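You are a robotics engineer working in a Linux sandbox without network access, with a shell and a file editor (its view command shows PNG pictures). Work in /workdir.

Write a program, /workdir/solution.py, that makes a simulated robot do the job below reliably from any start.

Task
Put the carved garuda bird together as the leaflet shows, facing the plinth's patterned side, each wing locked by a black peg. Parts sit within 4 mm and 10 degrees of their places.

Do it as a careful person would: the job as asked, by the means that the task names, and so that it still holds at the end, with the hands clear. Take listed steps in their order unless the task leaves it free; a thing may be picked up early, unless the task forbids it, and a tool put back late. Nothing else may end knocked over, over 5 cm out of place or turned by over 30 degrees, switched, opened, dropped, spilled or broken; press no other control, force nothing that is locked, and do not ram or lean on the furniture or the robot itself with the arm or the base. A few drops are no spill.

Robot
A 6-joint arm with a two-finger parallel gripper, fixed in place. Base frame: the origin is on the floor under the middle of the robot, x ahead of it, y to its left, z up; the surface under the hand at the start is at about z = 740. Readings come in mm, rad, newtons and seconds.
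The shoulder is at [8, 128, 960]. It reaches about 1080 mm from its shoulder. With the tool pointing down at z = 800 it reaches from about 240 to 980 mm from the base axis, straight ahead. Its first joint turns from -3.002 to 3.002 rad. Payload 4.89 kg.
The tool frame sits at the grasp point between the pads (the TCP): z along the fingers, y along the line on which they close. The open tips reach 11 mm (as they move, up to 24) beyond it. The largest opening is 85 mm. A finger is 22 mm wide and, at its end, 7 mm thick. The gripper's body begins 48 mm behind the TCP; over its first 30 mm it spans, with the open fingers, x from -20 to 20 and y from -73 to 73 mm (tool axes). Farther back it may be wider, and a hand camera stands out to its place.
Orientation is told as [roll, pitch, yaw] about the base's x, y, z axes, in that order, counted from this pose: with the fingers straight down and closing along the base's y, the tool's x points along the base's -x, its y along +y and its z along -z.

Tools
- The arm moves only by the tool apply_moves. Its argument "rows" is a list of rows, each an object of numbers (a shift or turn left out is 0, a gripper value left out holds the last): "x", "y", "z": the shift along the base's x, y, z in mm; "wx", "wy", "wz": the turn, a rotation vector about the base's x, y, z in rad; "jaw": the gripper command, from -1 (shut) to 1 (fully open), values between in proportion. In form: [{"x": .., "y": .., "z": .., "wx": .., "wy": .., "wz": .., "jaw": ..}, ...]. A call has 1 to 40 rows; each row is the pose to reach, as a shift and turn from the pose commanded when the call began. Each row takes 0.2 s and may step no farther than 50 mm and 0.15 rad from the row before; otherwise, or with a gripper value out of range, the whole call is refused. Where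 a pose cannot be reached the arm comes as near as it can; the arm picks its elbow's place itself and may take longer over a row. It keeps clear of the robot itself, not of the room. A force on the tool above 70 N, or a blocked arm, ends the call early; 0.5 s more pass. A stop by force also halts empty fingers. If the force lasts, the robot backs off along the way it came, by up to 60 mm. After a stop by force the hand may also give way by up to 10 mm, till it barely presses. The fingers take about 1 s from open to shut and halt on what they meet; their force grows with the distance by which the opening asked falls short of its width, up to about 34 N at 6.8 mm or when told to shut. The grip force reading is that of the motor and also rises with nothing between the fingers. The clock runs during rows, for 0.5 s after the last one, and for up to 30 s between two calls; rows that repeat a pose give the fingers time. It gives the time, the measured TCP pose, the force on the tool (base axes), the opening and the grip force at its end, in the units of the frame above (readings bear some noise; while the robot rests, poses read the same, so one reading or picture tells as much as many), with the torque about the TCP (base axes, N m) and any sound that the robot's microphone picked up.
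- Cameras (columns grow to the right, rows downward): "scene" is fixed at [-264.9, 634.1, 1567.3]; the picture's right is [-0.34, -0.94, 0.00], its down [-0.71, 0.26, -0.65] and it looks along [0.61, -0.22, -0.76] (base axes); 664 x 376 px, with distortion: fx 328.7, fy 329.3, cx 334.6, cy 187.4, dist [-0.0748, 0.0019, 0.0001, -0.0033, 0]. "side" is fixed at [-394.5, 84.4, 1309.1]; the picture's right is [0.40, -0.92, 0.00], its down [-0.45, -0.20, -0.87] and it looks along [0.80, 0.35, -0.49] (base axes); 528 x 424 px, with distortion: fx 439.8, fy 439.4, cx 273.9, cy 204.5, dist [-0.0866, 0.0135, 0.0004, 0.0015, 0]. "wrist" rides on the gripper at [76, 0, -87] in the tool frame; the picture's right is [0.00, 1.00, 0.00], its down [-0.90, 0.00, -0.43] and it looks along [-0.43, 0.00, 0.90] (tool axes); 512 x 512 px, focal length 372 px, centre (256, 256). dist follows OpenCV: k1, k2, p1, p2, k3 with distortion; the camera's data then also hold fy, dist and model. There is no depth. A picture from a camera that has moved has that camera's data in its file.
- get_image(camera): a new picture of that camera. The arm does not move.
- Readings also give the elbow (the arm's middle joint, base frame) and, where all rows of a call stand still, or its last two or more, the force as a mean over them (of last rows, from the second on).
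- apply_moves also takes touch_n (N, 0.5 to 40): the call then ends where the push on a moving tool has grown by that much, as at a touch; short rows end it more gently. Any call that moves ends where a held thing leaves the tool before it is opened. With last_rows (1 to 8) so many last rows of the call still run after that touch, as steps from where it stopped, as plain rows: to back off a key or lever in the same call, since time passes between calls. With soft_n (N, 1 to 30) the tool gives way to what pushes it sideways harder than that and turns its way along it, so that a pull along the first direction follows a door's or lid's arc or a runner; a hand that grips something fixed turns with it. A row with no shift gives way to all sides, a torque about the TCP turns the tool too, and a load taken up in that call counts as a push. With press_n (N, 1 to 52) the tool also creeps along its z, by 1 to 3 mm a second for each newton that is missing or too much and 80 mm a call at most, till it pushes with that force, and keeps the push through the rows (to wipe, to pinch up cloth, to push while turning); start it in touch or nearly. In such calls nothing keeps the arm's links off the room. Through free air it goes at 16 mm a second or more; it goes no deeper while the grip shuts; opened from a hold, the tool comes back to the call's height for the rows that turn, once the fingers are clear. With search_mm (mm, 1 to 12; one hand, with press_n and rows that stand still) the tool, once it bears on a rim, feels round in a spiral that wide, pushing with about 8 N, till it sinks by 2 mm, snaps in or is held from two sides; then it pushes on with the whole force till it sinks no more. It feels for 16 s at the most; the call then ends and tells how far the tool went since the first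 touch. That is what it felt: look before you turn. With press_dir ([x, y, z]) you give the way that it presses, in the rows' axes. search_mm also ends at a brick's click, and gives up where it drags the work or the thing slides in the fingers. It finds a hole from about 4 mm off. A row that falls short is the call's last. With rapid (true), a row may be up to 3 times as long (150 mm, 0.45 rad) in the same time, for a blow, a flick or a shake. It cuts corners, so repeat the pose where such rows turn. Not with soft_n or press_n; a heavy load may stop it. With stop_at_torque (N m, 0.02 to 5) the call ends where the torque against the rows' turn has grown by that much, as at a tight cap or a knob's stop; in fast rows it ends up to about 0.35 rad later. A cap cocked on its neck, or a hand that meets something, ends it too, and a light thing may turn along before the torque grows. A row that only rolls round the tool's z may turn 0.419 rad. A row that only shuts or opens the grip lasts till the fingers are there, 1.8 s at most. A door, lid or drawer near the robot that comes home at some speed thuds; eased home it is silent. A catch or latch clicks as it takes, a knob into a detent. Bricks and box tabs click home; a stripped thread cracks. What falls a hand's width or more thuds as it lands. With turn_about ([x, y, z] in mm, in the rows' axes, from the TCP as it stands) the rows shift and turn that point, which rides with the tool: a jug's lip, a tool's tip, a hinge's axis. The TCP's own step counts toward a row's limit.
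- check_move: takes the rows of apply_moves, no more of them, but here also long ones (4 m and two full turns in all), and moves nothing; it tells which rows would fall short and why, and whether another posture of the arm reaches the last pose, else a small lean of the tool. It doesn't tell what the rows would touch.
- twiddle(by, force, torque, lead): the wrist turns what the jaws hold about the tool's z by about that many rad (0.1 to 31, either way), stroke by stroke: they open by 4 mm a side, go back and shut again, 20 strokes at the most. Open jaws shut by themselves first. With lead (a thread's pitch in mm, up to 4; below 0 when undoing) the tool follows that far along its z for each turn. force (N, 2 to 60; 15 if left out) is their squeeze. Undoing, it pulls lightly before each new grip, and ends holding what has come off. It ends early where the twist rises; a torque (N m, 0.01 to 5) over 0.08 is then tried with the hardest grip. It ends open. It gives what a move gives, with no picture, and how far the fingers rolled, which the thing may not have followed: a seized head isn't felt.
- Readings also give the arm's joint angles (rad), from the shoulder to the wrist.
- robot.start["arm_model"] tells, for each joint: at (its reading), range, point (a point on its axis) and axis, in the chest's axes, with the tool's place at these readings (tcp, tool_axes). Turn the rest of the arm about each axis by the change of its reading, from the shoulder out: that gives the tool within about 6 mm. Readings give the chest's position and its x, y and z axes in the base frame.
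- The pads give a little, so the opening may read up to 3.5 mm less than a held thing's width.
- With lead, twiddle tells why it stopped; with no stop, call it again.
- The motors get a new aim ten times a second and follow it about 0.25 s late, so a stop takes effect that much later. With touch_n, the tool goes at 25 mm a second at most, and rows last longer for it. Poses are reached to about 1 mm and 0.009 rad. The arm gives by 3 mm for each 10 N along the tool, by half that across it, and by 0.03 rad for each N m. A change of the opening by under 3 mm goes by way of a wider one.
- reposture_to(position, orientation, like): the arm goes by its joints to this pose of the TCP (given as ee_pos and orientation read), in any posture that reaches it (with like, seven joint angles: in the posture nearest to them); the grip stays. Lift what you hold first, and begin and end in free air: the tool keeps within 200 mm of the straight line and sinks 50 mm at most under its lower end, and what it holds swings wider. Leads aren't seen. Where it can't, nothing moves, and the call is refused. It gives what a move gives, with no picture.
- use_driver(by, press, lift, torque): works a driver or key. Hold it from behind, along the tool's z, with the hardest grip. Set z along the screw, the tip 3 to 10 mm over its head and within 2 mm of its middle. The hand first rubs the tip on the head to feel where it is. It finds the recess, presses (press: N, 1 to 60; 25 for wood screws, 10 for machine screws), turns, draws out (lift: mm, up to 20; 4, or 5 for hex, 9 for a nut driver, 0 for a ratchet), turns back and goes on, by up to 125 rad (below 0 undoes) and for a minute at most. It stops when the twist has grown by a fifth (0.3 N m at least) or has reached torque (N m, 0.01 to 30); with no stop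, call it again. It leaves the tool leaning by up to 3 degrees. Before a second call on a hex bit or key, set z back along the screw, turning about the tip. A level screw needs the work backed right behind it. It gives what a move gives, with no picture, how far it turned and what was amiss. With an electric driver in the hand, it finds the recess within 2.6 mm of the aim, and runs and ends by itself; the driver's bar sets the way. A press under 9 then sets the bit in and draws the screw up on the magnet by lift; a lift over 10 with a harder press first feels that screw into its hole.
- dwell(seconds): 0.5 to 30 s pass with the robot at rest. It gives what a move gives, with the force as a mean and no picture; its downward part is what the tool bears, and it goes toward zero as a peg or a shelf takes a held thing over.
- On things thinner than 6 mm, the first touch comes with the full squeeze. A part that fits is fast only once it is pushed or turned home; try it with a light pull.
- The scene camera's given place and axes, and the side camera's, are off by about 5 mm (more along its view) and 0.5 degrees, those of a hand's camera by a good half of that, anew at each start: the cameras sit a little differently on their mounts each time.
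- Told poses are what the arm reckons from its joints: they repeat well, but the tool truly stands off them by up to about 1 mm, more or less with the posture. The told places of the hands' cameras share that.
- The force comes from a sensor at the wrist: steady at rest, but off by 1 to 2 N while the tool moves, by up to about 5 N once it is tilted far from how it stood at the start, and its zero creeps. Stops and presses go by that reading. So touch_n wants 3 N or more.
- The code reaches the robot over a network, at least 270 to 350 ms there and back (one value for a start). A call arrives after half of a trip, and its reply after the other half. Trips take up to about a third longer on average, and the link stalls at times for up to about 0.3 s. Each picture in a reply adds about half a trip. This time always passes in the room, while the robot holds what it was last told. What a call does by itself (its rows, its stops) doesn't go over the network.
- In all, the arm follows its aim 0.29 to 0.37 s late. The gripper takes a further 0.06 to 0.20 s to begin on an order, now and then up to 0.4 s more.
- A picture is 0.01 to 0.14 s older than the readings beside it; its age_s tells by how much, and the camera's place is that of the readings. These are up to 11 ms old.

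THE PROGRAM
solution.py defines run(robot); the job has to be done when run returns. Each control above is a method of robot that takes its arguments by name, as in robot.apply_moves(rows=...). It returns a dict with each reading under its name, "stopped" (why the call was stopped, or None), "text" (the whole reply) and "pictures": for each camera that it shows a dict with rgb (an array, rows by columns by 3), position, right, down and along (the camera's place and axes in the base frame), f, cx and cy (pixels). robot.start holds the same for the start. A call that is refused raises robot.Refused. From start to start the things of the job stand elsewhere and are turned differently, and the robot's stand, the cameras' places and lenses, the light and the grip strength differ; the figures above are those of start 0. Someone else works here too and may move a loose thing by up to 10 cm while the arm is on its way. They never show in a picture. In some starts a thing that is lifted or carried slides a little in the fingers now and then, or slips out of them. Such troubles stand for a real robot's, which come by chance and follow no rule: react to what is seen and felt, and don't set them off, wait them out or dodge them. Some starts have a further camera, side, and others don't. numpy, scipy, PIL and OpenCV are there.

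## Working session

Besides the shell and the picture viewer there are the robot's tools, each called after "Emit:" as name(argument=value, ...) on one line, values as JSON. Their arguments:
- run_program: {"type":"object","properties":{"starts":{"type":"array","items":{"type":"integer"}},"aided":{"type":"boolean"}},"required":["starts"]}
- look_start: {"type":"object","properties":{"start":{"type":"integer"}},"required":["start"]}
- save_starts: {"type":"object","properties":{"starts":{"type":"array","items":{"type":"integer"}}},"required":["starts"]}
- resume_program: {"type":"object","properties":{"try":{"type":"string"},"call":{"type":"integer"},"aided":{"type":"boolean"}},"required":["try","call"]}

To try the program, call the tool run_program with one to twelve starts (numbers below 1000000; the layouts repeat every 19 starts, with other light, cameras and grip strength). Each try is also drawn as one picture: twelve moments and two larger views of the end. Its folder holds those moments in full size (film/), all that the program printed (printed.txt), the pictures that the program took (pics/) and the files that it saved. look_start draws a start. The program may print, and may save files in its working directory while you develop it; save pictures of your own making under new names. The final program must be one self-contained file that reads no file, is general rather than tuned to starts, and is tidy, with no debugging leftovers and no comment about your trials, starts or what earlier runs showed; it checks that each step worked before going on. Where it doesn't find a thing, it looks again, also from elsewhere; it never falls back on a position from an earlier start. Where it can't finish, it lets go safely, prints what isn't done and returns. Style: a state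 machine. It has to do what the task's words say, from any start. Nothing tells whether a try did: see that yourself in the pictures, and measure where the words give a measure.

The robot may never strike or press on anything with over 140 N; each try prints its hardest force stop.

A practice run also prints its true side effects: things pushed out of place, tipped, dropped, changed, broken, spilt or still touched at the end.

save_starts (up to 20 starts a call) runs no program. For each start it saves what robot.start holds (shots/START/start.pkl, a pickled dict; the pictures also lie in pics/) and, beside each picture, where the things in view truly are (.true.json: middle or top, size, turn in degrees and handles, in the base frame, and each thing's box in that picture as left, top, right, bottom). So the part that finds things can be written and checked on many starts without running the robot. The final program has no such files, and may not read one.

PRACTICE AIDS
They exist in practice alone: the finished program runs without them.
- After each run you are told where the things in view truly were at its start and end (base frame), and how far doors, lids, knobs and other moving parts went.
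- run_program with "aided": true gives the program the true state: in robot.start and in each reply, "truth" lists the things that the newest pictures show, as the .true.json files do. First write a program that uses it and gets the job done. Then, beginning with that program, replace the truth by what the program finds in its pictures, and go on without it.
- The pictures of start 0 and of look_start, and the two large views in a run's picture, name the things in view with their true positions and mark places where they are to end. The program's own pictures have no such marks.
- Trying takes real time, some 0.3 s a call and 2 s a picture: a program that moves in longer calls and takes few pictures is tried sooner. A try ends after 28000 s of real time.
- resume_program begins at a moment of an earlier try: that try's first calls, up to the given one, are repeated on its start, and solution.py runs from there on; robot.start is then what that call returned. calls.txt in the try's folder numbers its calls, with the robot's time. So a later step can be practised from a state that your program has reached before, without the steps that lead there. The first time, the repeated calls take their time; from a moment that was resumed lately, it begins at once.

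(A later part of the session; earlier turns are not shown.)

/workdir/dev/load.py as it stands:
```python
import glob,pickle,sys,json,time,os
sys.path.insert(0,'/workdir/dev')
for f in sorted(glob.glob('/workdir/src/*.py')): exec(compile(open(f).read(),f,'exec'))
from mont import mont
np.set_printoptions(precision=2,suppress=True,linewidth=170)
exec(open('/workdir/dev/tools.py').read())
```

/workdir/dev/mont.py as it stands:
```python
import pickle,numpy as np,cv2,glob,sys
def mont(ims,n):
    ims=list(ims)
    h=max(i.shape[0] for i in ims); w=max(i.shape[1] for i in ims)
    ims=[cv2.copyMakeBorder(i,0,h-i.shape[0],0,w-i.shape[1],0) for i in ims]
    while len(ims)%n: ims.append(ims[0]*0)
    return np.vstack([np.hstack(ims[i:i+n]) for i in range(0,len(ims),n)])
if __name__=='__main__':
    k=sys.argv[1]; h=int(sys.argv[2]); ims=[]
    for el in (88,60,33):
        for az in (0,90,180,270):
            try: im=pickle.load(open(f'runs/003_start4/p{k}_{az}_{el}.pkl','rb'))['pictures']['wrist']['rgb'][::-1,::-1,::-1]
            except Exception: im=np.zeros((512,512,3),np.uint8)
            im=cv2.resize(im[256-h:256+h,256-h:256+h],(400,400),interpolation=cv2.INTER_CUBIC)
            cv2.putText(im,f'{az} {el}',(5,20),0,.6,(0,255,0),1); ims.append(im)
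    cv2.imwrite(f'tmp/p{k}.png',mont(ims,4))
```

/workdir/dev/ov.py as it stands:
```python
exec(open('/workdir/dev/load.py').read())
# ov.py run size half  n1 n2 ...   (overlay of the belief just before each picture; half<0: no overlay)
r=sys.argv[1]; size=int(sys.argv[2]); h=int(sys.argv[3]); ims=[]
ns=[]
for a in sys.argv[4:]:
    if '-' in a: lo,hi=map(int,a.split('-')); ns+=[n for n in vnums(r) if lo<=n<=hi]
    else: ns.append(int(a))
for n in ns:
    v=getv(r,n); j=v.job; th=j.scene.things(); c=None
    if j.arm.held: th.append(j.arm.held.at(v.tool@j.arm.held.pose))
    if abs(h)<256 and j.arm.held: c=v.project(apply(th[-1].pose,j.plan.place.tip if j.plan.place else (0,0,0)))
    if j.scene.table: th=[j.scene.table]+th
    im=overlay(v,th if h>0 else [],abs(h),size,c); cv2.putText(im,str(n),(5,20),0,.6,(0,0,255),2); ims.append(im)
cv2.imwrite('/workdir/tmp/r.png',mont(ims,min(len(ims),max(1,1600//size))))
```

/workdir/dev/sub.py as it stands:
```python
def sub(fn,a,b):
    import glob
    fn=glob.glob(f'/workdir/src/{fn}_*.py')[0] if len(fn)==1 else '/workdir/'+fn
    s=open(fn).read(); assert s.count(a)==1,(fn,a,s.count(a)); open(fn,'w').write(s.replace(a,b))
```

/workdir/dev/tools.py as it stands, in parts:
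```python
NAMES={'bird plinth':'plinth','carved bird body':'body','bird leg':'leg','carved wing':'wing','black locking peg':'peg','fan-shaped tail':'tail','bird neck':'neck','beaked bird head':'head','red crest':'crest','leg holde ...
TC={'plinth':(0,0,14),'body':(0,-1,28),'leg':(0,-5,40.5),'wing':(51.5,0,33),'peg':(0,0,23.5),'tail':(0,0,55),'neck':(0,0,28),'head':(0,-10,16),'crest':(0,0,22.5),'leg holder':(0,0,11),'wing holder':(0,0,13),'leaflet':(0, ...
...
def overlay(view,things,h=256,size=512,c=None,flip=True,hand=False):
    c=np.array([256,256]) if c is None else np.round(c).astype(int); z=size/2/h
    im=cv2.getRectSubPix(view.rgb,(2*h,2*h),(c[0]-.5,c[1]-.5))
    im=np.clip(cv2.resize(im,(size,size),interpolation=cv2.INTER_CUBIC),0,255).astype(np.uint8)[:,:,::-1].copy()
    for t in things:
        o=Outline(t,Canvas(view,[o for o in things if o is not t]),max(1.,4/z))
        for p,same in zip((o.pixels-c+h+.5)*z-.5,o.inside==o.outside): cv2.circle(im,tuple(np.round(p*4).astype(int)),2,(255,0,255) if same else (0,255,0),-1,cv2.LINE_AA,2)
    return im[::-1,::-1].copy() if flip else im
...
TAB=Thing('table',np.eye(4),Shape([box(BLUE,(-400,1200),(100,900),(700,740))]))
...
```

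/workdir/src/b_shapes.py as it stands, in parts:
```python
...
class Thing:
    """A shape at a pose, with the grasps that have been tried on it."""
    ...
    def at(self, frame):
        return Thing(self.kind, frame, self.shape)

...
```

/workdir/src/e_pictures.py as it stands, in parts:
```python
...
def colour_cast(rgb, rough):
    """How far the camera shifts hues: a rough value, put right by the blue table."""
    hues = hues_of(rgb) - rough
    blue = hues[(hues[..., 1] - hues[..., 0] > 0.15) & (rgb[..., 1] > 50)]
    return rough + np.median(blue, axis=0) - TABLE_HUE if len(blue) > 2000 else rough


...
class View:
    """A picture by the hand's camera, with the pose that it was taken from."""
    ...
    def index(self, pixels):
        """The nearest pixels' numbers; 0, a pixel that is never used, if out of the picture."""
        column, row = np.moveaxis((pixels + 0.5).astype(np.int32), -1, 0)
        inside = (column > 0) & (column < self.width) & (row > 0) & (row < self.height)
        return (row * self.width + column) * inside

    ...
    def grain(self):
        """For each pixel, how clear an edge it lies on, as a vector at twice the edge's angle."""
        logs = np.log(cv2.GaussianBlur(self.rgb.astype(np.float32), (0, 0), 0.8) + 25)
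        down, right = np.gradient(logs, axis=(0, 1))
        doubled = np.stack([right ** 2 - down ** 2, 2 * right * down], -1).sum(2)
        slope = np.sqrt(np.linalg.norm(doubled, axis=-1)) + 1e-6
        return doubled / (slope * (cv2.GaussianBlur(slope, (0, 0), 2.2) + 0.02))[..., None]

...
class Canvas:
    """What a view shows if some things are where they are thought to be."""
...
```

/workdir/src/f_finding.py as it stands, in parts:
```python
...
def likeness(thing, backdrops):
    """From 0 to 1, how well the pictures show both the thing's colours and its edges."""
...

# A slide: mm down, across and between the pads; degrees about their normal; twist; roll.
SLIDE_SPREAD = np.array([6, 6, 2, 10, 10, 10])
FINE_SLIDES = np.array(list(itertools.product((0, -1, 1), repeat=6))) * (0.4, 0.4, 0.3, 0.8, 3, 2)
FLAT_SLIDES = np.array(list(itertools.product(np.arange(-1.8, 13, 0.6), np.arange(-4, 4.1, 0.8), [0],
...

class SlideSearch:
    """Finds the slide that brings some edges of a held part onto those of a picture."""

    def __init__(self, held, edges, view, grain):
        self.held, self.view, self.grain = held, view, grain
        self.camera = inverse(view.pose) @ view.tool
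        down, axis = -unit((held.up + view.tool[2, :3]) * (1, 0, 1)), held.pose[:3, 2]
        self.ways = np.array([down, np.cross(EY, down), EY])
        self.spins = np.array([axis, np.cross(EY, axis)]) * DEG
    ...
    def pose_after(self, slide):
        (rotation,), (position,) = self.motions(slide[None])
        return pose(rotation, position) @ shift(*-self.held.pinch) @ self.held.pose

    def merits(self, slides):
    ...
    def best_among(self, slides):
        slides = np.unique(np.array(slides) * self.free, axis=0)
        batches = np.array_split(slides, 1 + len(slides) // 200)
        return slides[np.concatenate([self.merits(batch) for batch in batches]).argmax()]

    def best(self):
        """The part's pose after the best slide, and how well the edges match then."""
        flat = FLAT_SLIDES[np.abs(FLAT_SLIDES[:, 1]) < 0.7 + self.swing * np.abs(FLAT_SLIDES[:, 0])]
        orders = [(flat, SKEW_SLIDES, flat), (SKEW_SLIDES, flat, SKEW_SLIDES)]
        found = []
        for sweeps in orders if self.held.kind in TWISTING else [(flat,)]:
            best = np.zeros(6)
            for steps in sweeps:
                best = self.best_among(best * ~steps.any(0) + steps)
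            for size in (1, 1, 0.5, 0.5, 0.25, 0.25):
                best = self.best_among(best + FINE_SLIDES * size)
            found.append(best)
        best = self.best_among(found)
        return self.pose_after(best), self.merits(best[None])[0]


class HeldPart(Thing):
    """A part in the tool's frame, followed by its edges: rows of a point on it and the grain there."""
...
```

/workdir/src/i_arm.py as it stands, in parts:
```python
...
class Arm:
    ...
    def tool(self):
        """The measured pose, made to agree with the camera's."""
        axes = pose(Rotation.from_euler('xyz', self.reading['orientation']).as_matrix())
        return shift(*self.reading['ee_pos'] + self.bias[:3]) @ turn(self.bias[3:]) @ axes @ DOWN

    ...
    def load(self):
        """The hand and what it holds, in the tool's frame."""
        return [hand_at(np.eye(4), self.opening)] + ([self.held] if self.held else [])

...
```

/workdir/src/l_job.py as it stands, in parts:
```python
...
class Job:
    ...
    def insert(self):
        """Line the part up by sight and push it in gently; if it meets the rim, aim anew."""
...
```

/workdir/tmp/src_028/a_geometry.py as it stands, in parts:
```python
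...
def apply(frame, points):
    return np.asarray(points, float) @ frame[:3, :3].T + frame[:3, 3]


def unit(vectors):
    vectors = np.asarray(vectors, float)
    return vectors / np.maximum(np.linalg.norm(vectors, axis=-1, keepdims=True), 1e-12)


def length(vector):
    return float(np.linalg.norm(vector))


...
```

```bash
cd /workdir && python3 - <<'P'
import sys; sys.path.insert(0,'dev')
from sub import sub
sub('g','links[3:]) - 70)','links[3:]) - 75)')
P
W=170 dev/lg 032_start56 168 192 "^==|SEATED|^[A-Z_]+:|sight|find_seated|Error" | cut -c1-170;  W=170 dev/lg 032_start51 404 424 "^==|SEATED|^[A-Z_]+:|sight|held|  body" | cut -c1-150
```

```text
== INSERT wing #170 clock 333.2 cpu 54 real 332
 sight 0.4s out 35.9 gap 57.9 tipoff [ 57.85 -1.29 -17.35] ang 21.0 inhand [-0.91 0.15 -3.2 ] [ -0. -21. -0.]
 sight 0.7s out 5.2 gap 27.2 tipoff [27.19 0.24 1.66] ang 0.2 inhand [-0.84 0.22 -3.59] [ -0. -21. -0.]
 sight 0.6s out -9.0 gap 13.0 tipoff [13.01 0.44 0.79] ang 0.3 inhand [-0.84 0.22 -3.59] [ -0. -21. -0.]
== PRESS wing #175 clock 339.7 cpu 56 real 342
 sight 0.6s out -12.7 gap 9.3 tipoff [ 9.27 -0.9 1.16] ang 0.3 inhand [-0.84 0.22 -3.59] [ -0. -21. -0.]
== RELEASE wing #177 clock 343.8 cpu 57 real 347
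== CHECK wing #179 clock 349.2 cpu 57 real 349
 best 0.09 [find_seated 6] wing [494.2 536.3 884.3] yaw 5.3 tilt 6.7 | err [-42.8 2.3 88.3] tyaw 7 ttilt 50
 SEATED left wing like 0.09 gap 12.40 beside 0.97 ang 7.4 wing [494.2 536.3 884.3] yaw 5.3 tilt 6.7 | err [-42.8 2.3 88.3] tyaw 7 ttilt 50
== CHOOSE wing #186 clock 361.0 cpu 58 real 357
== SEARCH wing #186 clock 361.0 cpu 58 real 357
== CARRY neck #404 clock 844.1 cpu 110 real 722
== INSERT neck #407 clock 854.0 cpu 111 real 731
 held 0.50 0.9s neck [403. 539. 928.] yaw -8.3 tilt 1.0 | err [-0. -2. -1.] tyaw -7 ttilt 5
 sight 1.3s out 26.1 gap 38.9 tipoff [-0.52 -1.18 38.95] ang 1.3 inhand [-1.13 -0.15 -0.86] [-0.65 1.19 -0.37]
 body [406.3 558.1 845.8] yaw -8.9 tilt 0.2 | err [ 0.3 -1.9 -0.2] tyaw -9 ttilt 0
 held 0.50 0.8s neck [403.1 539.1 908.1] yaw -8.8 tilt 0.4 | err [ 0.1 -2.9 -0.9] tyaw -7 ttilt 6
 sight 1.3s out 6.1 gap 18.9 tipoff [-0.15 -0.85 18.9 ] ang 0.4 inhand [-1. -0.15 -0.89] [-0.65 1.59 -0.37]
 body [406. 558.2 845.8] yaw -8.5 tilt 0.3 | err [-0. -1.8 -0.2] tyaw -9 ttilt 0
 held 1.07 0.3s neck [403.4 539.9 900.8] yaw -9.3 tilt 0.2 | err [ 0.4 -3.1 -1.2] tyaw -8 ttilt 7
 sight 0.9s out -1.2 gap 11.6 tipoff [-0.16 0.61 11.64] ang 0.2 inhand [-1. -0.15 -0.89] [-0.65 1.59 -0.37]
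 body [406.2 557.9 845.8] yaw -8.9 tilt 0.2 | err [ 0.2 -2.1 -0.2] tyaw -9 ttilt 0
 held 0.49 0.9s neck [403.8 539.1 907.6] yaw -8.8 tilt 0.2 | err [-0.2 -2.9 -1.4] tyaw -7 ttilt 7
 sight 1.4s out 5.7 gap 18.5 tipoff [ 0.56 -0.52 18.5 ] ang 0.4 inhand [-0.95 -0.15 -0.98] [-0.65 1.59 -0.37]
 body [406.2 558.3 845.8] yaw -9.0 tilt 0.3 | err [ 0.2 -1.7 -0.2] tyaw -9 ttilt 0
 held 1.02 0.3s neck [402.9 539.6 900.8] yaw -9.3 tilt 0.2 | err [-0.1 -2.4 -1.2] tyaw -8 ttilt 7
 sight 0.9s out -1.0 gap 11.8 tipoff [-0.17 0.14 11.84] ang 0.2 inhand [-0.95 -0.15 -0.98] [-0.65 1.59 -0.37]
 body [406. 558.2 845.8] yaw -8.6 tilt 0.3 | err [-0. -1.8 -0.2] tyaw -9 ttilt 0
 held 0.50 0.8s neck [403.1 539.6 907.2] yaw -9.3 tilt 0.4 | err [ 0.1 -2.4 -0.8] tyaw -8 ttilt 6
 sight 1.2s out 5.3 gap 18.1 tipoff [-0.4 0. 18.13] ang 0.4 inhand [-0.95 -0.15 -0.98] [-0.65 1.59 -0.37]
 body [406.3 558.2 845.8] yaw -8.9 tilt 0.2 | err [ 0.3 -1.8 -0.2] tyaw -9 ttilt 0
 held 1.07 0.3s neck [404.7 540.7 900.9] yaw -9.3 tilt 0.2 | err [-0.3 -2.3 -1.1] tyaw -8 ttilt 7
 sight 0.8s out -0.8 gap 12.0 tipoff [ 0.86 1.33 11.97] ang 0.2 inhand [-0.95 -0.15 -0.98] [-0.65 1.59 -0.37]
 body [406.5 558.2 845.7] yaw -8.7 tilt 0.2 | err [ 0.5 -1.8 -0.3] tyaw -9 ttilt 0
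 held 0.50 0.7s neck [402.9 540.8 907.5] yaw -9.3 tilt 0.4 | err [-0.1 -3.2 -1.5] tyaw -8 ttilt 6
 sight 1.2s out 5.6 gap 18.4 tipoff [-0.65 0.82 18.35] ang 0.4 inhand [-0.95 -0.15 -0.98] [-0.65 1.59 -0.37]
 body [406.3 558.4 845.8] yaw -8.9 tilt 0.3 | err [ 0.3 -1.6 -0.2] tyaw -9 ttilt 0
 held 1.08 0.3s neck [403.3 538.3 900.7] yaw -9.3 tilt 0.1 | err [ 0.3 -2.7 -1.3] tyaw -8 ttilt 7
 sight 0.8s out -1.2 gap 11.6 tipoff [ 0.18 -0.92 11.63] ang 0.1 inhand [-0.95 -0.15 -0.98] [-0.65 1.59 -0.37]
 body [406.2 558.2 845.8] yaw -8.8 tilt 0.2 | err [ 0.2 -1.8 -0.2] tyaw -9 ttilt 0
```

```bash
cd /workdir && W=170 dev/lg 032_start56 170 180 "move|held|  body|  plinth" | cut -c1-150; echo; W=170 dev/lg 032_start56 196 232 "^==|SEATED|^[A-Z_]+:|sight|held|move.*t[0-9]|lean" | cut -c1-170; rm -f tmp/r.png; python3 dev/ov.py 032_start56 400 256 175 177 219 221
```

```text
 #170 move 18 [-260.3 174.3 69.2] j9.0 tNone -> [524.7, 536.4, 878.8] F[0.2, 0.4, 0.0] w7.2 
 held 0.37 0.2s wing [521.5 537.5 890.6] yaw 7.1 tilt 21.1 | err [-19.5 -0.5 14.6] tyaw 7 ttilt 27
 body [411.6 519.4 845.7] yaw 7.9 tilt 0.3 | err [-0.4 0.4 -0.3] tyaw 8 ttilt 0
 plinth [412.4 512.9 754. ] yaw 7.5 tilt 0.0 | err [ 0.4 0.9 -0. ] tyaw 8 ttilt 0
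 #172 move 5 [-18.4 -0.7 -2.6] j9.0 t10 -> [506.1, 535.3, 876.1] F[1.2, 0.5, 0.3] w7.2 
 held 0.41 0.4s wing [507.5 537.6 888.8] yaw 7.7 tilt 0.1 | err [-12.5 -0.4 20.8] tyaw 7 ttilt 48
 body [412.1 519.3 845.7] yaw 7.3 tilt 0.1 | err [ 0.1 0.3 -0.3] tyaw 8 ttilt 0
 plinth [412.8 513.3 754. ] yaw 7.6 tilt 0.0 | err [0.8 1.3 0. ] tyaw 8 ttilt 0
 #174 move 8 [-16.2 -2.9 -0.8] j9.0 t5 -> [491.0, 532.9, 875.3] F[1.2, 0.5, 0.4] w7.2 
 held 1.22 0.1s wing [491.2 534.1 887.6] yaw 7.7 tilt 0.0 | err [-12.8 0.1 20.6] tyaw 7 ttilt 48
 body [410.9 518.3 845.7] yaw 7.4 tilt 0.3 | err [-1.1 -0.7 -0.3] tyaw 8 ttilt 0
 plinth [411.7 512.4 754. ] yaw 7.5 tilt 0.0 | err [-0.3 0.4 0. ] tyaw 8 ttilt 0
 #176 move 10 [-15. -2.8 -0.1] j9.0 t8 -> [476.3, 530.0, 876.0] F[4.2, 1.4, 2.5] w7.2 
 held 1.07 0.1s wing [477.2 531.6 888.4] yaw 7.7 tilt 0.1 | err [-12.8 -0.4 20.4] tyaw 7 ttilt 48
 body [399.8 517.1 845.9] yaw 7.7 tilt 0.4 | err [-1.2 0.1 -2.1] tyaw 8 ttilt 7
 plinth [412.5 512.7 754. ] yaw 7.5 tilt 0.0 | err [0.5 0.7 0. ] tyaw 8 ttilt 0
 #178 move 1 [0. 0. 0.] j-0.5 tNone -> [475.3, 529.7, 874.7] F[0.9, 0.4, 0.6] w23.0 
 #179 move 9 [15.9 1.9 42. ] j9.0 tNone -> [491.2, 531.2, 917.0] F[0.7, 0.8, 0.2] w23.0 

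== APPROACH wing #204 clock 387.1 cpu 61 real 375
 left wing w7 open 31/23 lift 25 cost 0.2 short 0 tcp [42.68 0. 23.21] z [ 0.5 0. -0.87] y [0. 1. 0.] lean 20/30
== PICK wing #207 clock 397.9 cpu 61 real 379
 #209 move 12 [-16.3 -1.9 -42.1] j9.0 t6 -> [523.3, 532.4, 797.1] F[1.0, 0.5, 0.7] w31.0 
== CARRY wing #211 clock 403.6 cpu 62 real 383
== INSERT wing #214 clock 410.1 cpu 62 real 388
 held 0.28 0.3s wing [535.4 540.3 876.5] yaw 7.7 tilt 6.4 | err [-11.6 -0.7 4.5] tyaw 7 ttilt 1
 sight 0.6s out 31.1 gap 53.1 tipoff [53.13 -0.57 -3.55] ang 6.5 inhand [-0.21 0.22 12.27] [-0. 6.6 -0. ]
 #216 move 8 [-28.4 -3.3 10. ] j9.0 t10 -> [489.7, 533.9, 887.6] F[-0.9, 1.0, -0.2] w7.2 
 held 0.51 0.3s wing [507.1 537.8 888. ] yaw 7.8 tilt 0.5 | err [-11.9 -0.2 3. ] tyaw 8 ttilt 7
 sight 0.6s out 6.4 gap 28.4 tipoff [28.41 0.02 0.74] ang 0.5 inhand [-0.33 0.22 12.32] [-0. 6.4 -0. ]
 #218 move 8 [-17.1 -2.4 -0.2] j9.0 t5 -> [472.8, 531.4, 887.8] F[-0.9, 0.9, 0.1] w7.2 
 held 1.07 0.1s wing [490.4 535. 887.8] yaw 7.8 tilt 0.1 | err [-11.6 -0. 2.8] tyaw 7 ttilt 7
 sight 0.8s out -11.0 gap 11.0 tipoff [11.03 0.38 1.24] ang 0.1 inhand [-0.33 0.22 12.32] [-0. 6.4 -0. ]
== PRESS wing #219 clock 417.3 cpu 64 real 399
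 #220 move 9 [-13.7 -2.3 -0. ] j9.0 t8 -> [459.9, 529.2, 888.2] F[0.9, 0.8, 1.3] w7.2 
 held 1.07 0.1s wing [477.2 532.9 888.4] yaw 7.8 tilt 0.0 | err [-11.8 -0.1 3.4] tyaw 7 ttilt 7
 sight 0.8s out -16.3 gap 5.7 tipoff [ 5.72 -0.14 1.01] ang 0.5 inhand [-0.33 0.22 12.32] [-0. 6.4 -0. ]
== RELEASE wing #221 clock 421.3 cpu 64 real 404
== CHECK wing #223 clock 426.9 cpu 64 real 408
 SEATED left wing like 0.15 gap 5.79 beside 1.91 ang 9.6 wing [489.2 530.3 881.3] yaw 1.9 tilt 6.7 | err [-73.8 -15.7 85.3] tyaw 8 ttilt 50
== CHOOSE wing #230 clock 436.5 cpu 65 real 417
== SEARCH wing #230 clock 436.5 cpu 65 real 417
```

View /workdir/tmp/r.png

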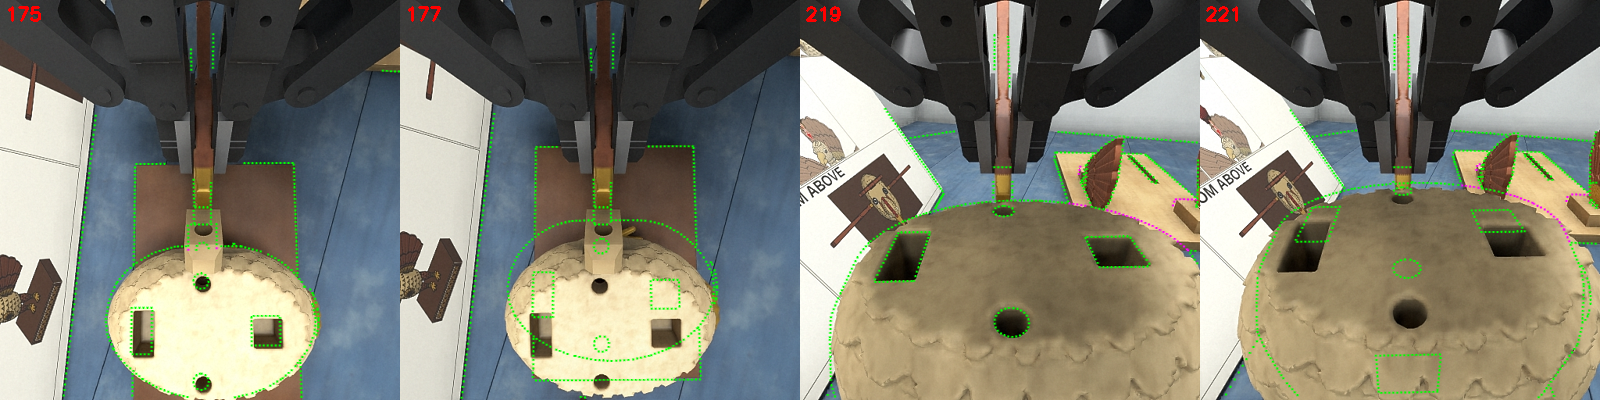

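```bash
cd /workdir && cat dev/mk24.py dev/t24 dev/t24.py; du -sh holds; ls holds | wc -l
```

```text
exec(open('/workdir/dev/load.py').read())
# cache the recorded holds in holds/
import re
os.makedirs('holds',exist_ok=True)
def pack(r,n):
    d=undump(f'runs/{r}/v/{n:04d}.pkl',None); j=d['job']
    return dict(n=n,pic=d['pic'],opening=d['opening'],mount=d['mount'],truth=d['truth'],things=[(t.kind,t.pose) for t in j.scene.things()],goal=j.plan.goal),j
for f in sorted(glob.glob('runs/*/log.txt')):
    r=f.split('/')[1]; S=None; touch=False
    if glob.glob(f'holds/{r}_*'): continue
    for l in list(open(f))+['== PICK']:
        if l.startswith('== '):
            st=l.split()[1]
            if st in('PICK','RECOVER'):
                if S and S['views']: pickle.dump(S,open(f"holds/{r}_{S['views'][0]['n']}_{S['kind']}.pkl",'wb'))
                S=dict(r=r,views=[]) if st=='PICK' else None
        m=re.match(r'\s+#(\d+) look',l)
        if m:
            n=int(m[1])
            if st=='PICK': n0=n
        m=re.match(r'\s+#(\d+) move.* t(\S+) ->',l)
        if m: touch=st=='PRESS' or m[2]=='5'
        m=re.match(r'\s+held (\S+) \S+ (\w+)',l)
        if m and S and st!='SET_DOWN' and len(S['views'])<7:
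            v,j=pack(r,n); v['touch']=touch
            if not S['views']: S.update(kind=m[2],pick=pack(r,n0)[0],pose=j.arm.held.pose,point=j.plan.grasp.point,place=j.plan.place.name)
            S['views'].append(v)
#!/bin/bash
cd /workdir; export OMP_NUM_THREADS=1 OPENBLAS_NUM_THREADS=1
python3 dev/t24.py peg wing tail crest body > /tmp/o1 & python3 dev/t24.py leg neck head > /tmp/o2; wait; cat /tmp/o1 /tmp/o2
exec(open('/workdir/dev/load.py').read())
# replay the tracker through all cached holds: t24.py kinds...
cv2.setNumThreads(1); E=collections.defaultdict(list); colour_maps=lambda *a:None
exec(os.environ.get('X',''))
def bd(d):
    p=dict(d['pic']); p['rgb']=cv2.imdecode(p['rgb'],1); v=View(p,d['opening'],d['mount'],0)
    return Canvas(v,[TAB]+[Thing(*t) for t in d['things'] if length(t[1][:3,3]-v.tool[:3,3])<220])
for f in sorted(sum((glob.glob(f'holds/*{k}*.pkl') for k in sys.argv[1:]),[])):
    S=pickle.load(open(f,'rb')); b=bd(S['pick']); H=HeldPart(Thing(S['kind'],b.view.tool@S['pose']),S['point'],b); out=[]; bad=0
    for d in S['views']:
        b=bd(d); mer=H.track(b,d['touch']); t=H.at(b.view.tool@H.pose); cc=apply(t.pose,TC[t.kind])
        T=[x for x in d['truth'] or [] if NAMES.get(x['name'])==t.kind]
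        if not T: continue
        T=min(T,key=lambda x:length(cc-x['centre']))
        e=(abs(tilt_of(t.pose)/DEG-T['tilt']),length(cc-T['centre']),mer); E[t.kind,d['touch']].append(e)
        out.append(f"{'T' if d['touch'] else ''}{e[0]:.0f}°{e[1]:.1f}({T['tilt']})"); bad|=e[0]>3 or e[1]>2.7
    if bad: print(f[6:-4],*out)
for k,v in sorted(E.items()): v=np.array(v); print(k,len(v),v.mean(0),'low merits',np.sort(v[:,2])[:5])
346M	holds
224
```

```bash
cd /workdir && python3 dev/mk24.py; ls holds | wc -l; python3 - <<'P'
import sys; sys.path.insert(0,'dev')
from sub import sub
sub('dev/t24.py','''{e[1]:.1f}({T['tilt']})")''','''{e[1]:.1f}m{mer*100:.0f}")''')
sub('dev/t24.py','''print(k,len(v),v.mean(0),'low merits',np.sort(v[:,2])[:5])''','''k[1] or print(k,len(v),v.mean(0),'good merits',np.percentile(v[(v[:,0]<3)&(v[:,1]<2.7),2],(0,3,10,50)))''')
P
time dev/t24
```

```text
317
028_start0_306_wing 4°1.0m48
028_start1_434_peg 0°1.6m71 3°1.1m70 T1°1.5m81
028_start1_674_crest 0°1.8m85 0°2.9m82 T0°2.1m146 1°2.0m81 T0°2.2m137
028_start3_161_wing 0°2.7m84 0°2.8m86 T0°2.3m103 T0°2.9m86
028_start3_195_wing 5°4.2m94 5°4.1m96 T5°4.4m124 T1°4.6m104
031_start39_474_crest 7°1.0m51 0°0.9m49 T0°0.3m63
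031_start46_266_wing 1°2.5m99 1°2.1m90 T1°2.0m91 T1°3.0m92
031_start46_301_wing 1°2.4m102 1°2.7m104 T1°2.5m129 T1°2.6m97
032_start51_170_wing 2°2.4m90 2°2.1m91 T2°2.7m103 T2°2.4m64
032_start52_141_body 0°2.9m132 0°2.5m132 T0°2.2m158
032_start52_175_wing 0°2.5m96 1°2.9m97 T1°2.3m102 T0°2.3m67
032_start52_211_wing 2°3.3m88 2°3.2m91 T2°3.7m108 T2°2.6m54
032_start55_209_wing 2°3.8m101 1°4.1m102 T1°3.6m115 T1°4.0m79
032_start55_393_peg 1°1.2m73 2°0.9m68 T5°3.1m60 4°3.4m57 T13°3.7m48 12°3.1m64 T13°3.5m67
032_start56_171_wing 6°24.3m37 48°24.3m41 T48°24.3m122 T48°24.0m107
032_start56_215_wing 5°12.5m28 6°12.3m51 T7°11.9m107 T7°12.2m107
032_start63_209_wing 2°3.6m90 2°2.8m93 T2°2.6m124 T2°2.9m99
('body', False) 63 [0.21 1.37 1.35] good merits [0.93 1.11 1.2  1.33]
('crest', False) 48 [0.68 1.2  0.67] good merits [0.46 0.49 0.55 0.67]
('peg', False) 115 [0.88 1.06 0.81] good merits [0.35 0.49 0.62 0.82]
('tail', False) 44 [0.32 1.12 0.54] good merits [0.33 0.36 0.4  0.52]
('wing', False) 130 [1.12 2.34 0.98] good merits [0.56 0.59 0.88 1.01]
028_start10_94_leg 2°3.4m81 2°2.8m81 T2°3.6m135 2°3.6m81 T2°3.5m137 3°3.7m81 T2°3.5m115
028_start13_546_neck 2°3.1m66 2°2.9m66 T2°4.2m71 1°3.2m50 T5°5.1m71 6°4.1m46 T7°4.6m117
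028_start13_615_neck 1°3.2m71 1°3.7m72 T0°3.5m120 0°4.4m72 T0°4.3m122 0°3.5m71 T2°4.5m115
028_start3_460_neck 0°1.6m74 1°1.5m71 T3°1.7m89 3°1.1m72 T4°1.7m114 3°1.0m71 T2°1.2m118
032_start51_408_neck 4°2.2m50 6°3.1m50 T7°3.3m107 7°3.2m49 T7°2.7m102 6°2.5m50 T7°2.5m107
032_start54_95_leg 0°10.0m68 1°9.5m65 T0°9.6m115
('head', False) 49 [0.56 1.   0.89] good merits [0.66 0.69 0.76 0.9 ]
('leg', False) 136 [0.31 1.21 0.98] good merits [0.33 0.71 0.82 1.  ]
('neck', False) 61 [1.02 1.54 0.93] good merits [0.51 0.58 0.71 1.09]
real	4m32.657s
user	7m20.876s
sys	0m2.318s
```

```bash
cd /workdir && W=170 dev/lg 032_start54 60 143 "^==|SEATED|^[A-Z_]+:|sight|held|lean|\[pick|\[locate" | cut -c1-160; rm -f tmp/r.png; python3 dev/ov.py 032_start54 320 150 88-100
```

```text
== PICK leg #62 clock 129.2 cpu 35 real 165
 best 0.84 [pick 1] leg [230.7 713.8 752.9] yaw -75.3 tilt 85.7 | err [ 0.7 0.8 -0.1] tyaw -23 ttilt 86
== CARRY leg #66 clock 134.9 cpu 36 real 170
== SET_DOWN leg #69 clock 142.1 cpu 36 real 175
 held 0.89 0.6s leg [-70.2 650.5 781.6] yaw -44.8 tilt 94.0 | err [0.8 0.5 0.6] tyaw -21 ttilt 94
== RELEASE leg #72 clock 148.8 cpu 36 real 181
== LOCATE leg #74 clock 153.2 cpu 36 real 184
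 like 0.51 [locate] leg [-74.6 651.6 757.7] yaw -6.9 tilt 93.0 | err [ 8.4 -2.4 6.7] tyaw -45 ttilt 86
 like 0.69 [locate] leg [-73.4 650.8 749.7] yaw 75.2 tilt 85.7 | err [ 9.6 -3.2 -1.3] tyaw -45 ttilt 86
== APPROACH leg #84 clock 166.7 cpu 37 real 193
 left leg w22 open 46/38 lift 25 cost 1.0 short 0 tcp [-10.66 1.92 67.84] z [ 0.7 -0.13 -0.71] y [0.18 0.98 0. ] lean 41/45
== PICK leg #87 clock 175.6 cpu 38 real 196
 best 0.72 [pick 1] leg [-73.7 650.6 749.7] yaw 75.1 tilt 85.7 | err [ 9.3 -3.4 -1.3] tyaw -45 ttilt 86
== CARRY leg #91 clock 181.6 cpu 38 real 200
== INSERT leg #94 clock 191.1 cpu 38 real 205
 held 0.68 0.9s leg [457. 515. 832.8] yaw -9.4 tilt 0.4 | err [ -0. -10. -0.2] tyaw 172 ttilt 0
 sight 1.1s out 24.6 gap 41.6 tipoff [ 1.91 -0.14 41.6 ] ang 0.5 inhand [-0.18 0.07 0.61] [-0. -0.4 0. ]
 held 0.65 0.8s leg [454.9 515.5 814.5] yaw -9.5 tilt 0.3 | err [-0.1 -9.5 0.5] tyaw 172 ttilt 1
 sight 0.9s out 6.0 gap 23.0 tipoff [-1.59 0.41 23.03] ang 0.4 inhand [-0.18 0.07 0.61] [-0. -0.4 0. ]
 held 1.15 0.3s leg [456.5 514.4 791.6] yaw -9.2 tilt 0.4 | err [-0.5 -9.6 -0.4] tyaw 172 ttilt 0
 sight 0.5s out -16.8 gap 0.2 tipoff [ 1.3 -0.3 0.22] ang 0.5 inhand [-0.18 0.07 0.61] [-0. -0.4 0. ]
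== PRESS leg #99 clock 199.4 cpu 41 real 216
== RELEASE leg #99 clock 199.4 cpu 41 real 216
== CHECK leg #101 clock 204.8 cpu 41 real 218
 SEATED left leg like 0.00 gap 0.36 beside 0.42 ang 178.3 leg [457. 524.7 791.8] yaw 172.5 tilt 0.3 | err [0. 0.7 0.8] tyaw 172 ttilt 0
== CHOOSE leg #108 clock 214.8 cpu 42 real 225
== SEARCH leg #108 clock 214.8 cpu 42 real 225
 SEATED left leg like 0.00 gap 0.89 beside 0.25 ang 178.1 leg [457.2 525.3 792.4] yaw 172.7 tilt 0.3 | err [0.2 1.3 1.4] tyaw 172 ttilt 0
 SEATED right leg like 0.07 gap 15.71 beside 0.10 ang 2.1 leg [426.9 520.5 807.2] yaw -7.3 tilt 0.8 | err [-30.1 -3.5 16.2] tyaw 172 ttilt 0
== CHOOSE leg #117 clock 230.8 cpu 45 real 238
== LOCATE leg #117 clock 230.8 cpu 45 real 238
 like 0.84 [locate] leg [457.4 524.8 792.5] yaw 171.8 tilt 0.2 | err [0.4 0.8 1.5] tyaw 172 ttilt 0
 like 0.84 [locate] leg [457.4 524.8 792.5] yaw 171.9 tilt 0.2 | err [0.4 0.8 1.5] tyaw 172 ttilt 0
== APPROACH leg #126 clock 244.0 cpu 46 real 247
 right leg w22 open 46/38 lift 25 cost 0.0 short 0 tcp [ 0. 0. 67.32] z [ 0. 0. -1.] y [-0.5 -0.87 0. ] lean 0/0
== PICK leg #129 clock 257.6 cpu 47 real 253
 best 0.83 [pick 1] leg [457. 525.1 792.5] yaw 171.7 tilt 0.2 | err [0. 1.1 1.5] tyaw 172 ttilt 0
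== CARRY leg #133 clock 263.6 cpu 48 real 257
== INSERT leg #136 clock 273.6 cpu 48 real 263
 held 0.98 0.4s leg [426.3 520. 833.7] yaw -9.3 tilt 0.3 | err [1.3 0. 0.7] tyaw -9 ttilt 0
 sight 0.6s out 25.2 gap 42.2 tipoff [-1.03 0.3 42.21] ang 0.3 inhand [-0. 0. 0.] [ 0. -0. -0.]
 held 0.98 0.8s leg [426.4 520.3 814.4] yaw -9.3 tilt 0.3 | err [1.4 0.3 1.4] tyaw -9 ttilt 0
 sight 0.9s out 5.9 gap 22.9 tipoff [-0.54 0.61 22.89] ang 0.3 inhand [-0. 0. 0.] [-0. -0. -0.]
 held 1.26 0.3s leg [427.1 519.9 792.7] yaw -9.3 tilt 0.3 | err [1.1 0.9 0.7] tyaw -9 ttilt 0
 sight 0.5s out -15.8 gap 1.2 tipoff [ 0.16 -0.09 1.16] ang 0.3 inhand [-0. 0. 0.] [-0. -0. -0.]
== PRESS leg #141 clock 281.4 cpu 50 real 273
 held 1.26 0.3s leg [427.1 519.9 792.7] yaw -9.3 tilt 0.3 | err [1.1 0.9 0.7] tyaw -9 ttilt 0
 sight 0.4s out -15.8 gap 1.2 tipoff [ 0.16 -0.1 1.16] ang 0.3 inhand [-0. 0. 0.] [-0. -0. -0.]
== RELEASE leg #143 clock 284.2 cpu 50 real 275
```

View /workdir/tmp/r.png

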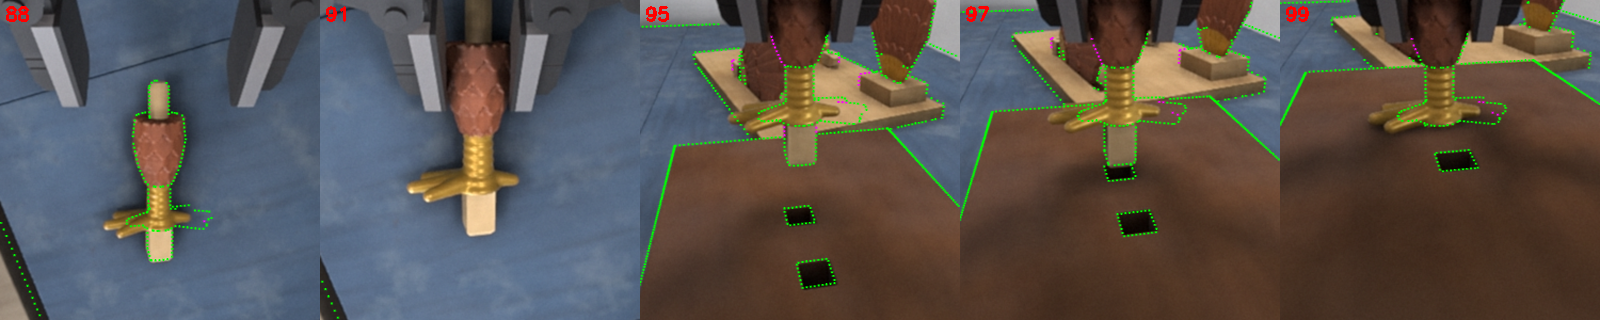

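```bash
cd /workdir && python3 - <<'P'
import sys; sys.path.insert(0,'dev')
from sub import sub
sub('f',"for angle in (-25, 25)],","for angle in range(30, 360, 30)],")
P
cat > dev/t34.py <<'P'
exec(open('/workdir/dev/load.py').read())
def bd(d):
    p=dict(d['pic']); p['rgb']=cv2.imdecode(p['rgb'],1); v=View(p,d['opening'],d['mount'],colour_cast(p['rgb'],np.zeros(2)))
    return Canvas(v,[TAB]+[Thing(*t) for t in d['things'] if length(t[1][:3,3]-v.tool[:3,3])<220])
ims=[]
for f in ('032_start56_171_wing','032_start56_215_wing','032_start56_259_wing'):
    S=pickle.load(open(f'holds/{f}.pkl','rb')); b=bd(S['pick']); H=HeldPart(Thing(S['kind'],b.view.tool@S['pose']),S['point'],b); ims.append(overlay(b.view,[],130,260))
    d=S['views'][0]; b=bd(d); v=b.view; e=H.first_edges.copy(); e[:,3:]*=0.65-0.35*unit(e[:,3:])[:,:1]; ss=SlideSearch(H,e,v,v.grain()); ims.append(overlay(b.view,[],130,260))
    T=min([x for x in d['truth'] if NAMES.get(x['name'])=='wing'],key=lambda x:length(v.tool[:3,3]-x['centre'])); print(f,T['tilt'])
    for p0 in range(-72,25,12):
        sl=np.array(list(itertools.product(np.arange(-1.8,13,.6),np.arange(-4,4.1,.8),[0],np.arange(p0-6,p0+6,1.2),[0],[0]))); s=ss.best_among(sl); t=H.at(v.tool@ss.pose_after(s))
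        print('  ',s[[0,1,3]],f'm {ss.merits(s[None])[0]:.2f} err {length(apply(t.pose,TC["wing"])-T["centre"]):.1f} like {likeness(t,[b]):.2f}')
cv2.imwrite('/workdir/tmp/r.png',mont(ims,6))
P
ls holds | grep start56_.*wing; rm -f tmp/r.png; python3 dev/t34.py
```

```text
032_start56_171_wing.pkl
032_start56_215_wing.pkl
032_start56_259_wing.pkl
032_start56_294_wing.pkl
032_start56_171_wing 27
   [  9.  -0. -78.] m 0.20 err 35.8 like 0.10
   [  9.  -0. -60.] m 0.30 err 31.7 like 0.29
   [ -1.8  -1.6 -46.8] m 0.33 err 28.4 like 0.28
   [ 12.    0.8 -31.2] m 0.33 err 24.5 like 0.29
   [ 11.4  -0.8 -27.6] m 0.36 err 21.7 like 0.28
   [12.   1.6 -9.6] m 0.23 err 18.1 like 0.26
   [11.4  1.6 -6. ] m 0.18 err 16.9 like 0.28
   [12.6  2.4  8.4] m 0.19 err 13.1 like 0.31
   [ 6.  -2.4 28.8] m 0.61 err 3.0 like 0.73
032_start56_215_wing 1
   [  8.4   4.  -70.8] m 0.37 err 40.6 like 0.24
   [ -1.8  -0.8 -58.8] m 0.31 err 39.8 like 0.32
   [ -1.8  -0.8 -52.8] m 0.20 err 38.9 like 0.31
   [  9.   -0.8 -31.2] m 0.20 err 26.8 like 0.27
   [  4.2  -0.8 -27.6] m 0.22 err 29.2 like 0.28
   [  5.4  -1.6 -13.2] m 0.20 err 23.9 like 0.27
   [12.  -2.4  4.8] m 0.26 err 12.5 like 0.39
   [12.  -1.6  6. ] m 0.27 err 12.7 like 0.38
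   [ 6.6  3.2 28.8] m 0.31 err 12.3 like 0.10
032_start56_259_wing 1
   [ 12.6   4.  -75.6] m 0.40 err 32.0 like 0.29
   [  3.    1.6 -55.2] m 0.40 err 20.3 like 0.29
   [  9.6  -1.6 -52.8] m 0.44 err 18.0 like 0.28
   [  2.4  -0.  -33.6] m 0.42 err 11.6 like 0.30
   [  5.4  -0.8 -30. ] m 0.40 err 9.9 like 0.28
   [-1.8 -2.4 -7.2] m 0.50 err 2.5 like 0.65
   [-0. -0.  0.] m 0.97 err 1.2 like 0.76
   [2.4 2.4 6. ] m 0.61 err 4.7 like 0.71
   [12.6  3.2 18. ] m 0.35 err 17.5 like 0.69
```

View /workdir/tmp/r.png

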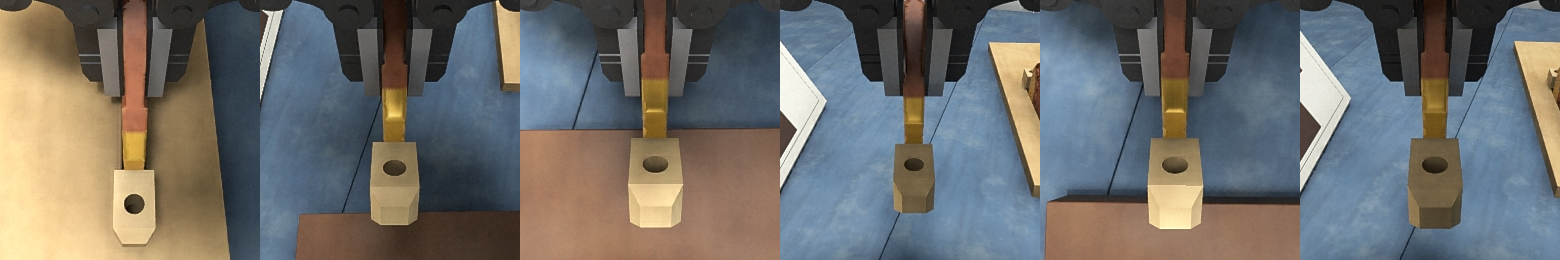

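```bash
cd /workdir && python3 - <<'P'
import sys; sys.path.insert(0,'dev')
from sub import sub
s=open('src/f_finding.py').read()
a=s.index('FINE_SLIDES = '); b=s.index('class SlideSearch')
s=s[:a]+'''FINE_SLIDES = lattice(*[(0, -1, 1)] * 6) * (0.4, 0.4, 0.3, 0.8, 3, 2)
FLAT_SLIDES = lattice(np.r_[-1.8:13:0.6], np.r_[-4:4.1:0.8], [0], np.r_[-24:24.1:1.2], [0], [0])
FAR_SLIDES = lattice(np.r_[-2:26:1.2], np.r_[-12:12.1:1.2], [0], np.r_[-48:48.1:2.4], [0], [0])
SKEW_SLIDES = lattice([0], [0], (-0.8, 0, 0.8), [0], range(-18, 19, 3), range(-18, 19, 3))
POOR_MATCH = 0.45


'''+s[b:]
s=s.replace('''# A slide: mm down''','''def lattice(*axes):
    return np.array(list(itertools.product(*axes)))


# A slide: mm down''')
open('src/f_finding.py','w').write(s)
sub('f','''    def best(self):
''','''    def refined(self, slide):
        for size in (1, 1, 0.5, 0.5, 0.25, 0.25):
            slide = self.best_among(slide + FINE_SLIDES * size)
        return slide

    def best(self):
''')
sub('f','''            for size in (1, 1, 0.5, 0.5, 0.25, 0.25):
                best = self.best_among(best + FINE_SLIDES * size)
            found.append(best)
        best = self.best_among(found)
        return self.pose_after(best), self.merits(best[None])[0]
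''','''            found.append(self.refined(best))
        best = self.best_among(found)
        merit = self.merits(best[None])[0]
        if merit < POOR_MATCH:
            far = self.refined(self.best_among(FAR_SLIDES))
            if self.merits(far[None])[0] > merit + 0.12:
                best = far
        return self.pose_after(best), self.merits(best[None])[0]
''')
P
export OMP_NUM_THREADS=1; (python3 dev/t24.py 56_*wing tail > /tmp/o1 & python3 dev/t24.py crest peg > /tmp/o2; wait; cat /tmp/o1 /tmp/o2)
```

```text
032_start56_171_wing 2°3.1m63 1°1.7m80 T1°2.1m113 T1°1.7m112
('tail', False) 44 [0.32 1.12 0.54] good merits [0.33 0.36 0.4  0.52]
('wing', False) 8 [0.57 1.79 0.92] good merits [0.8  0.82 0.85 0.97]
028_start1_434_peg 0°1.6m71 3°1.1m70 T1°1.5m81
028_start1_674_crest 0°1.8m85 0°2.9m82 T0°2.1m146 1°2.0m81 T0°2.2m137
031_start39_474_crest 7°1.0m51 0°0.9m49 T0°0.3m63
032_start55_393_peg 1°1.2m73 2°0.9m68 T5°3.1m60 4°3.4m57 T13°3.7m48 12°3.1m64 T13°3.5m67
('crest', False) 48 [0.68 1.2  0.67] good merits [0.46 0.49 0.55 0.67]
('peg', False) 115 [0.88 1.06 0.81] good merits [0.35 0.49 0.62 0.82]
```

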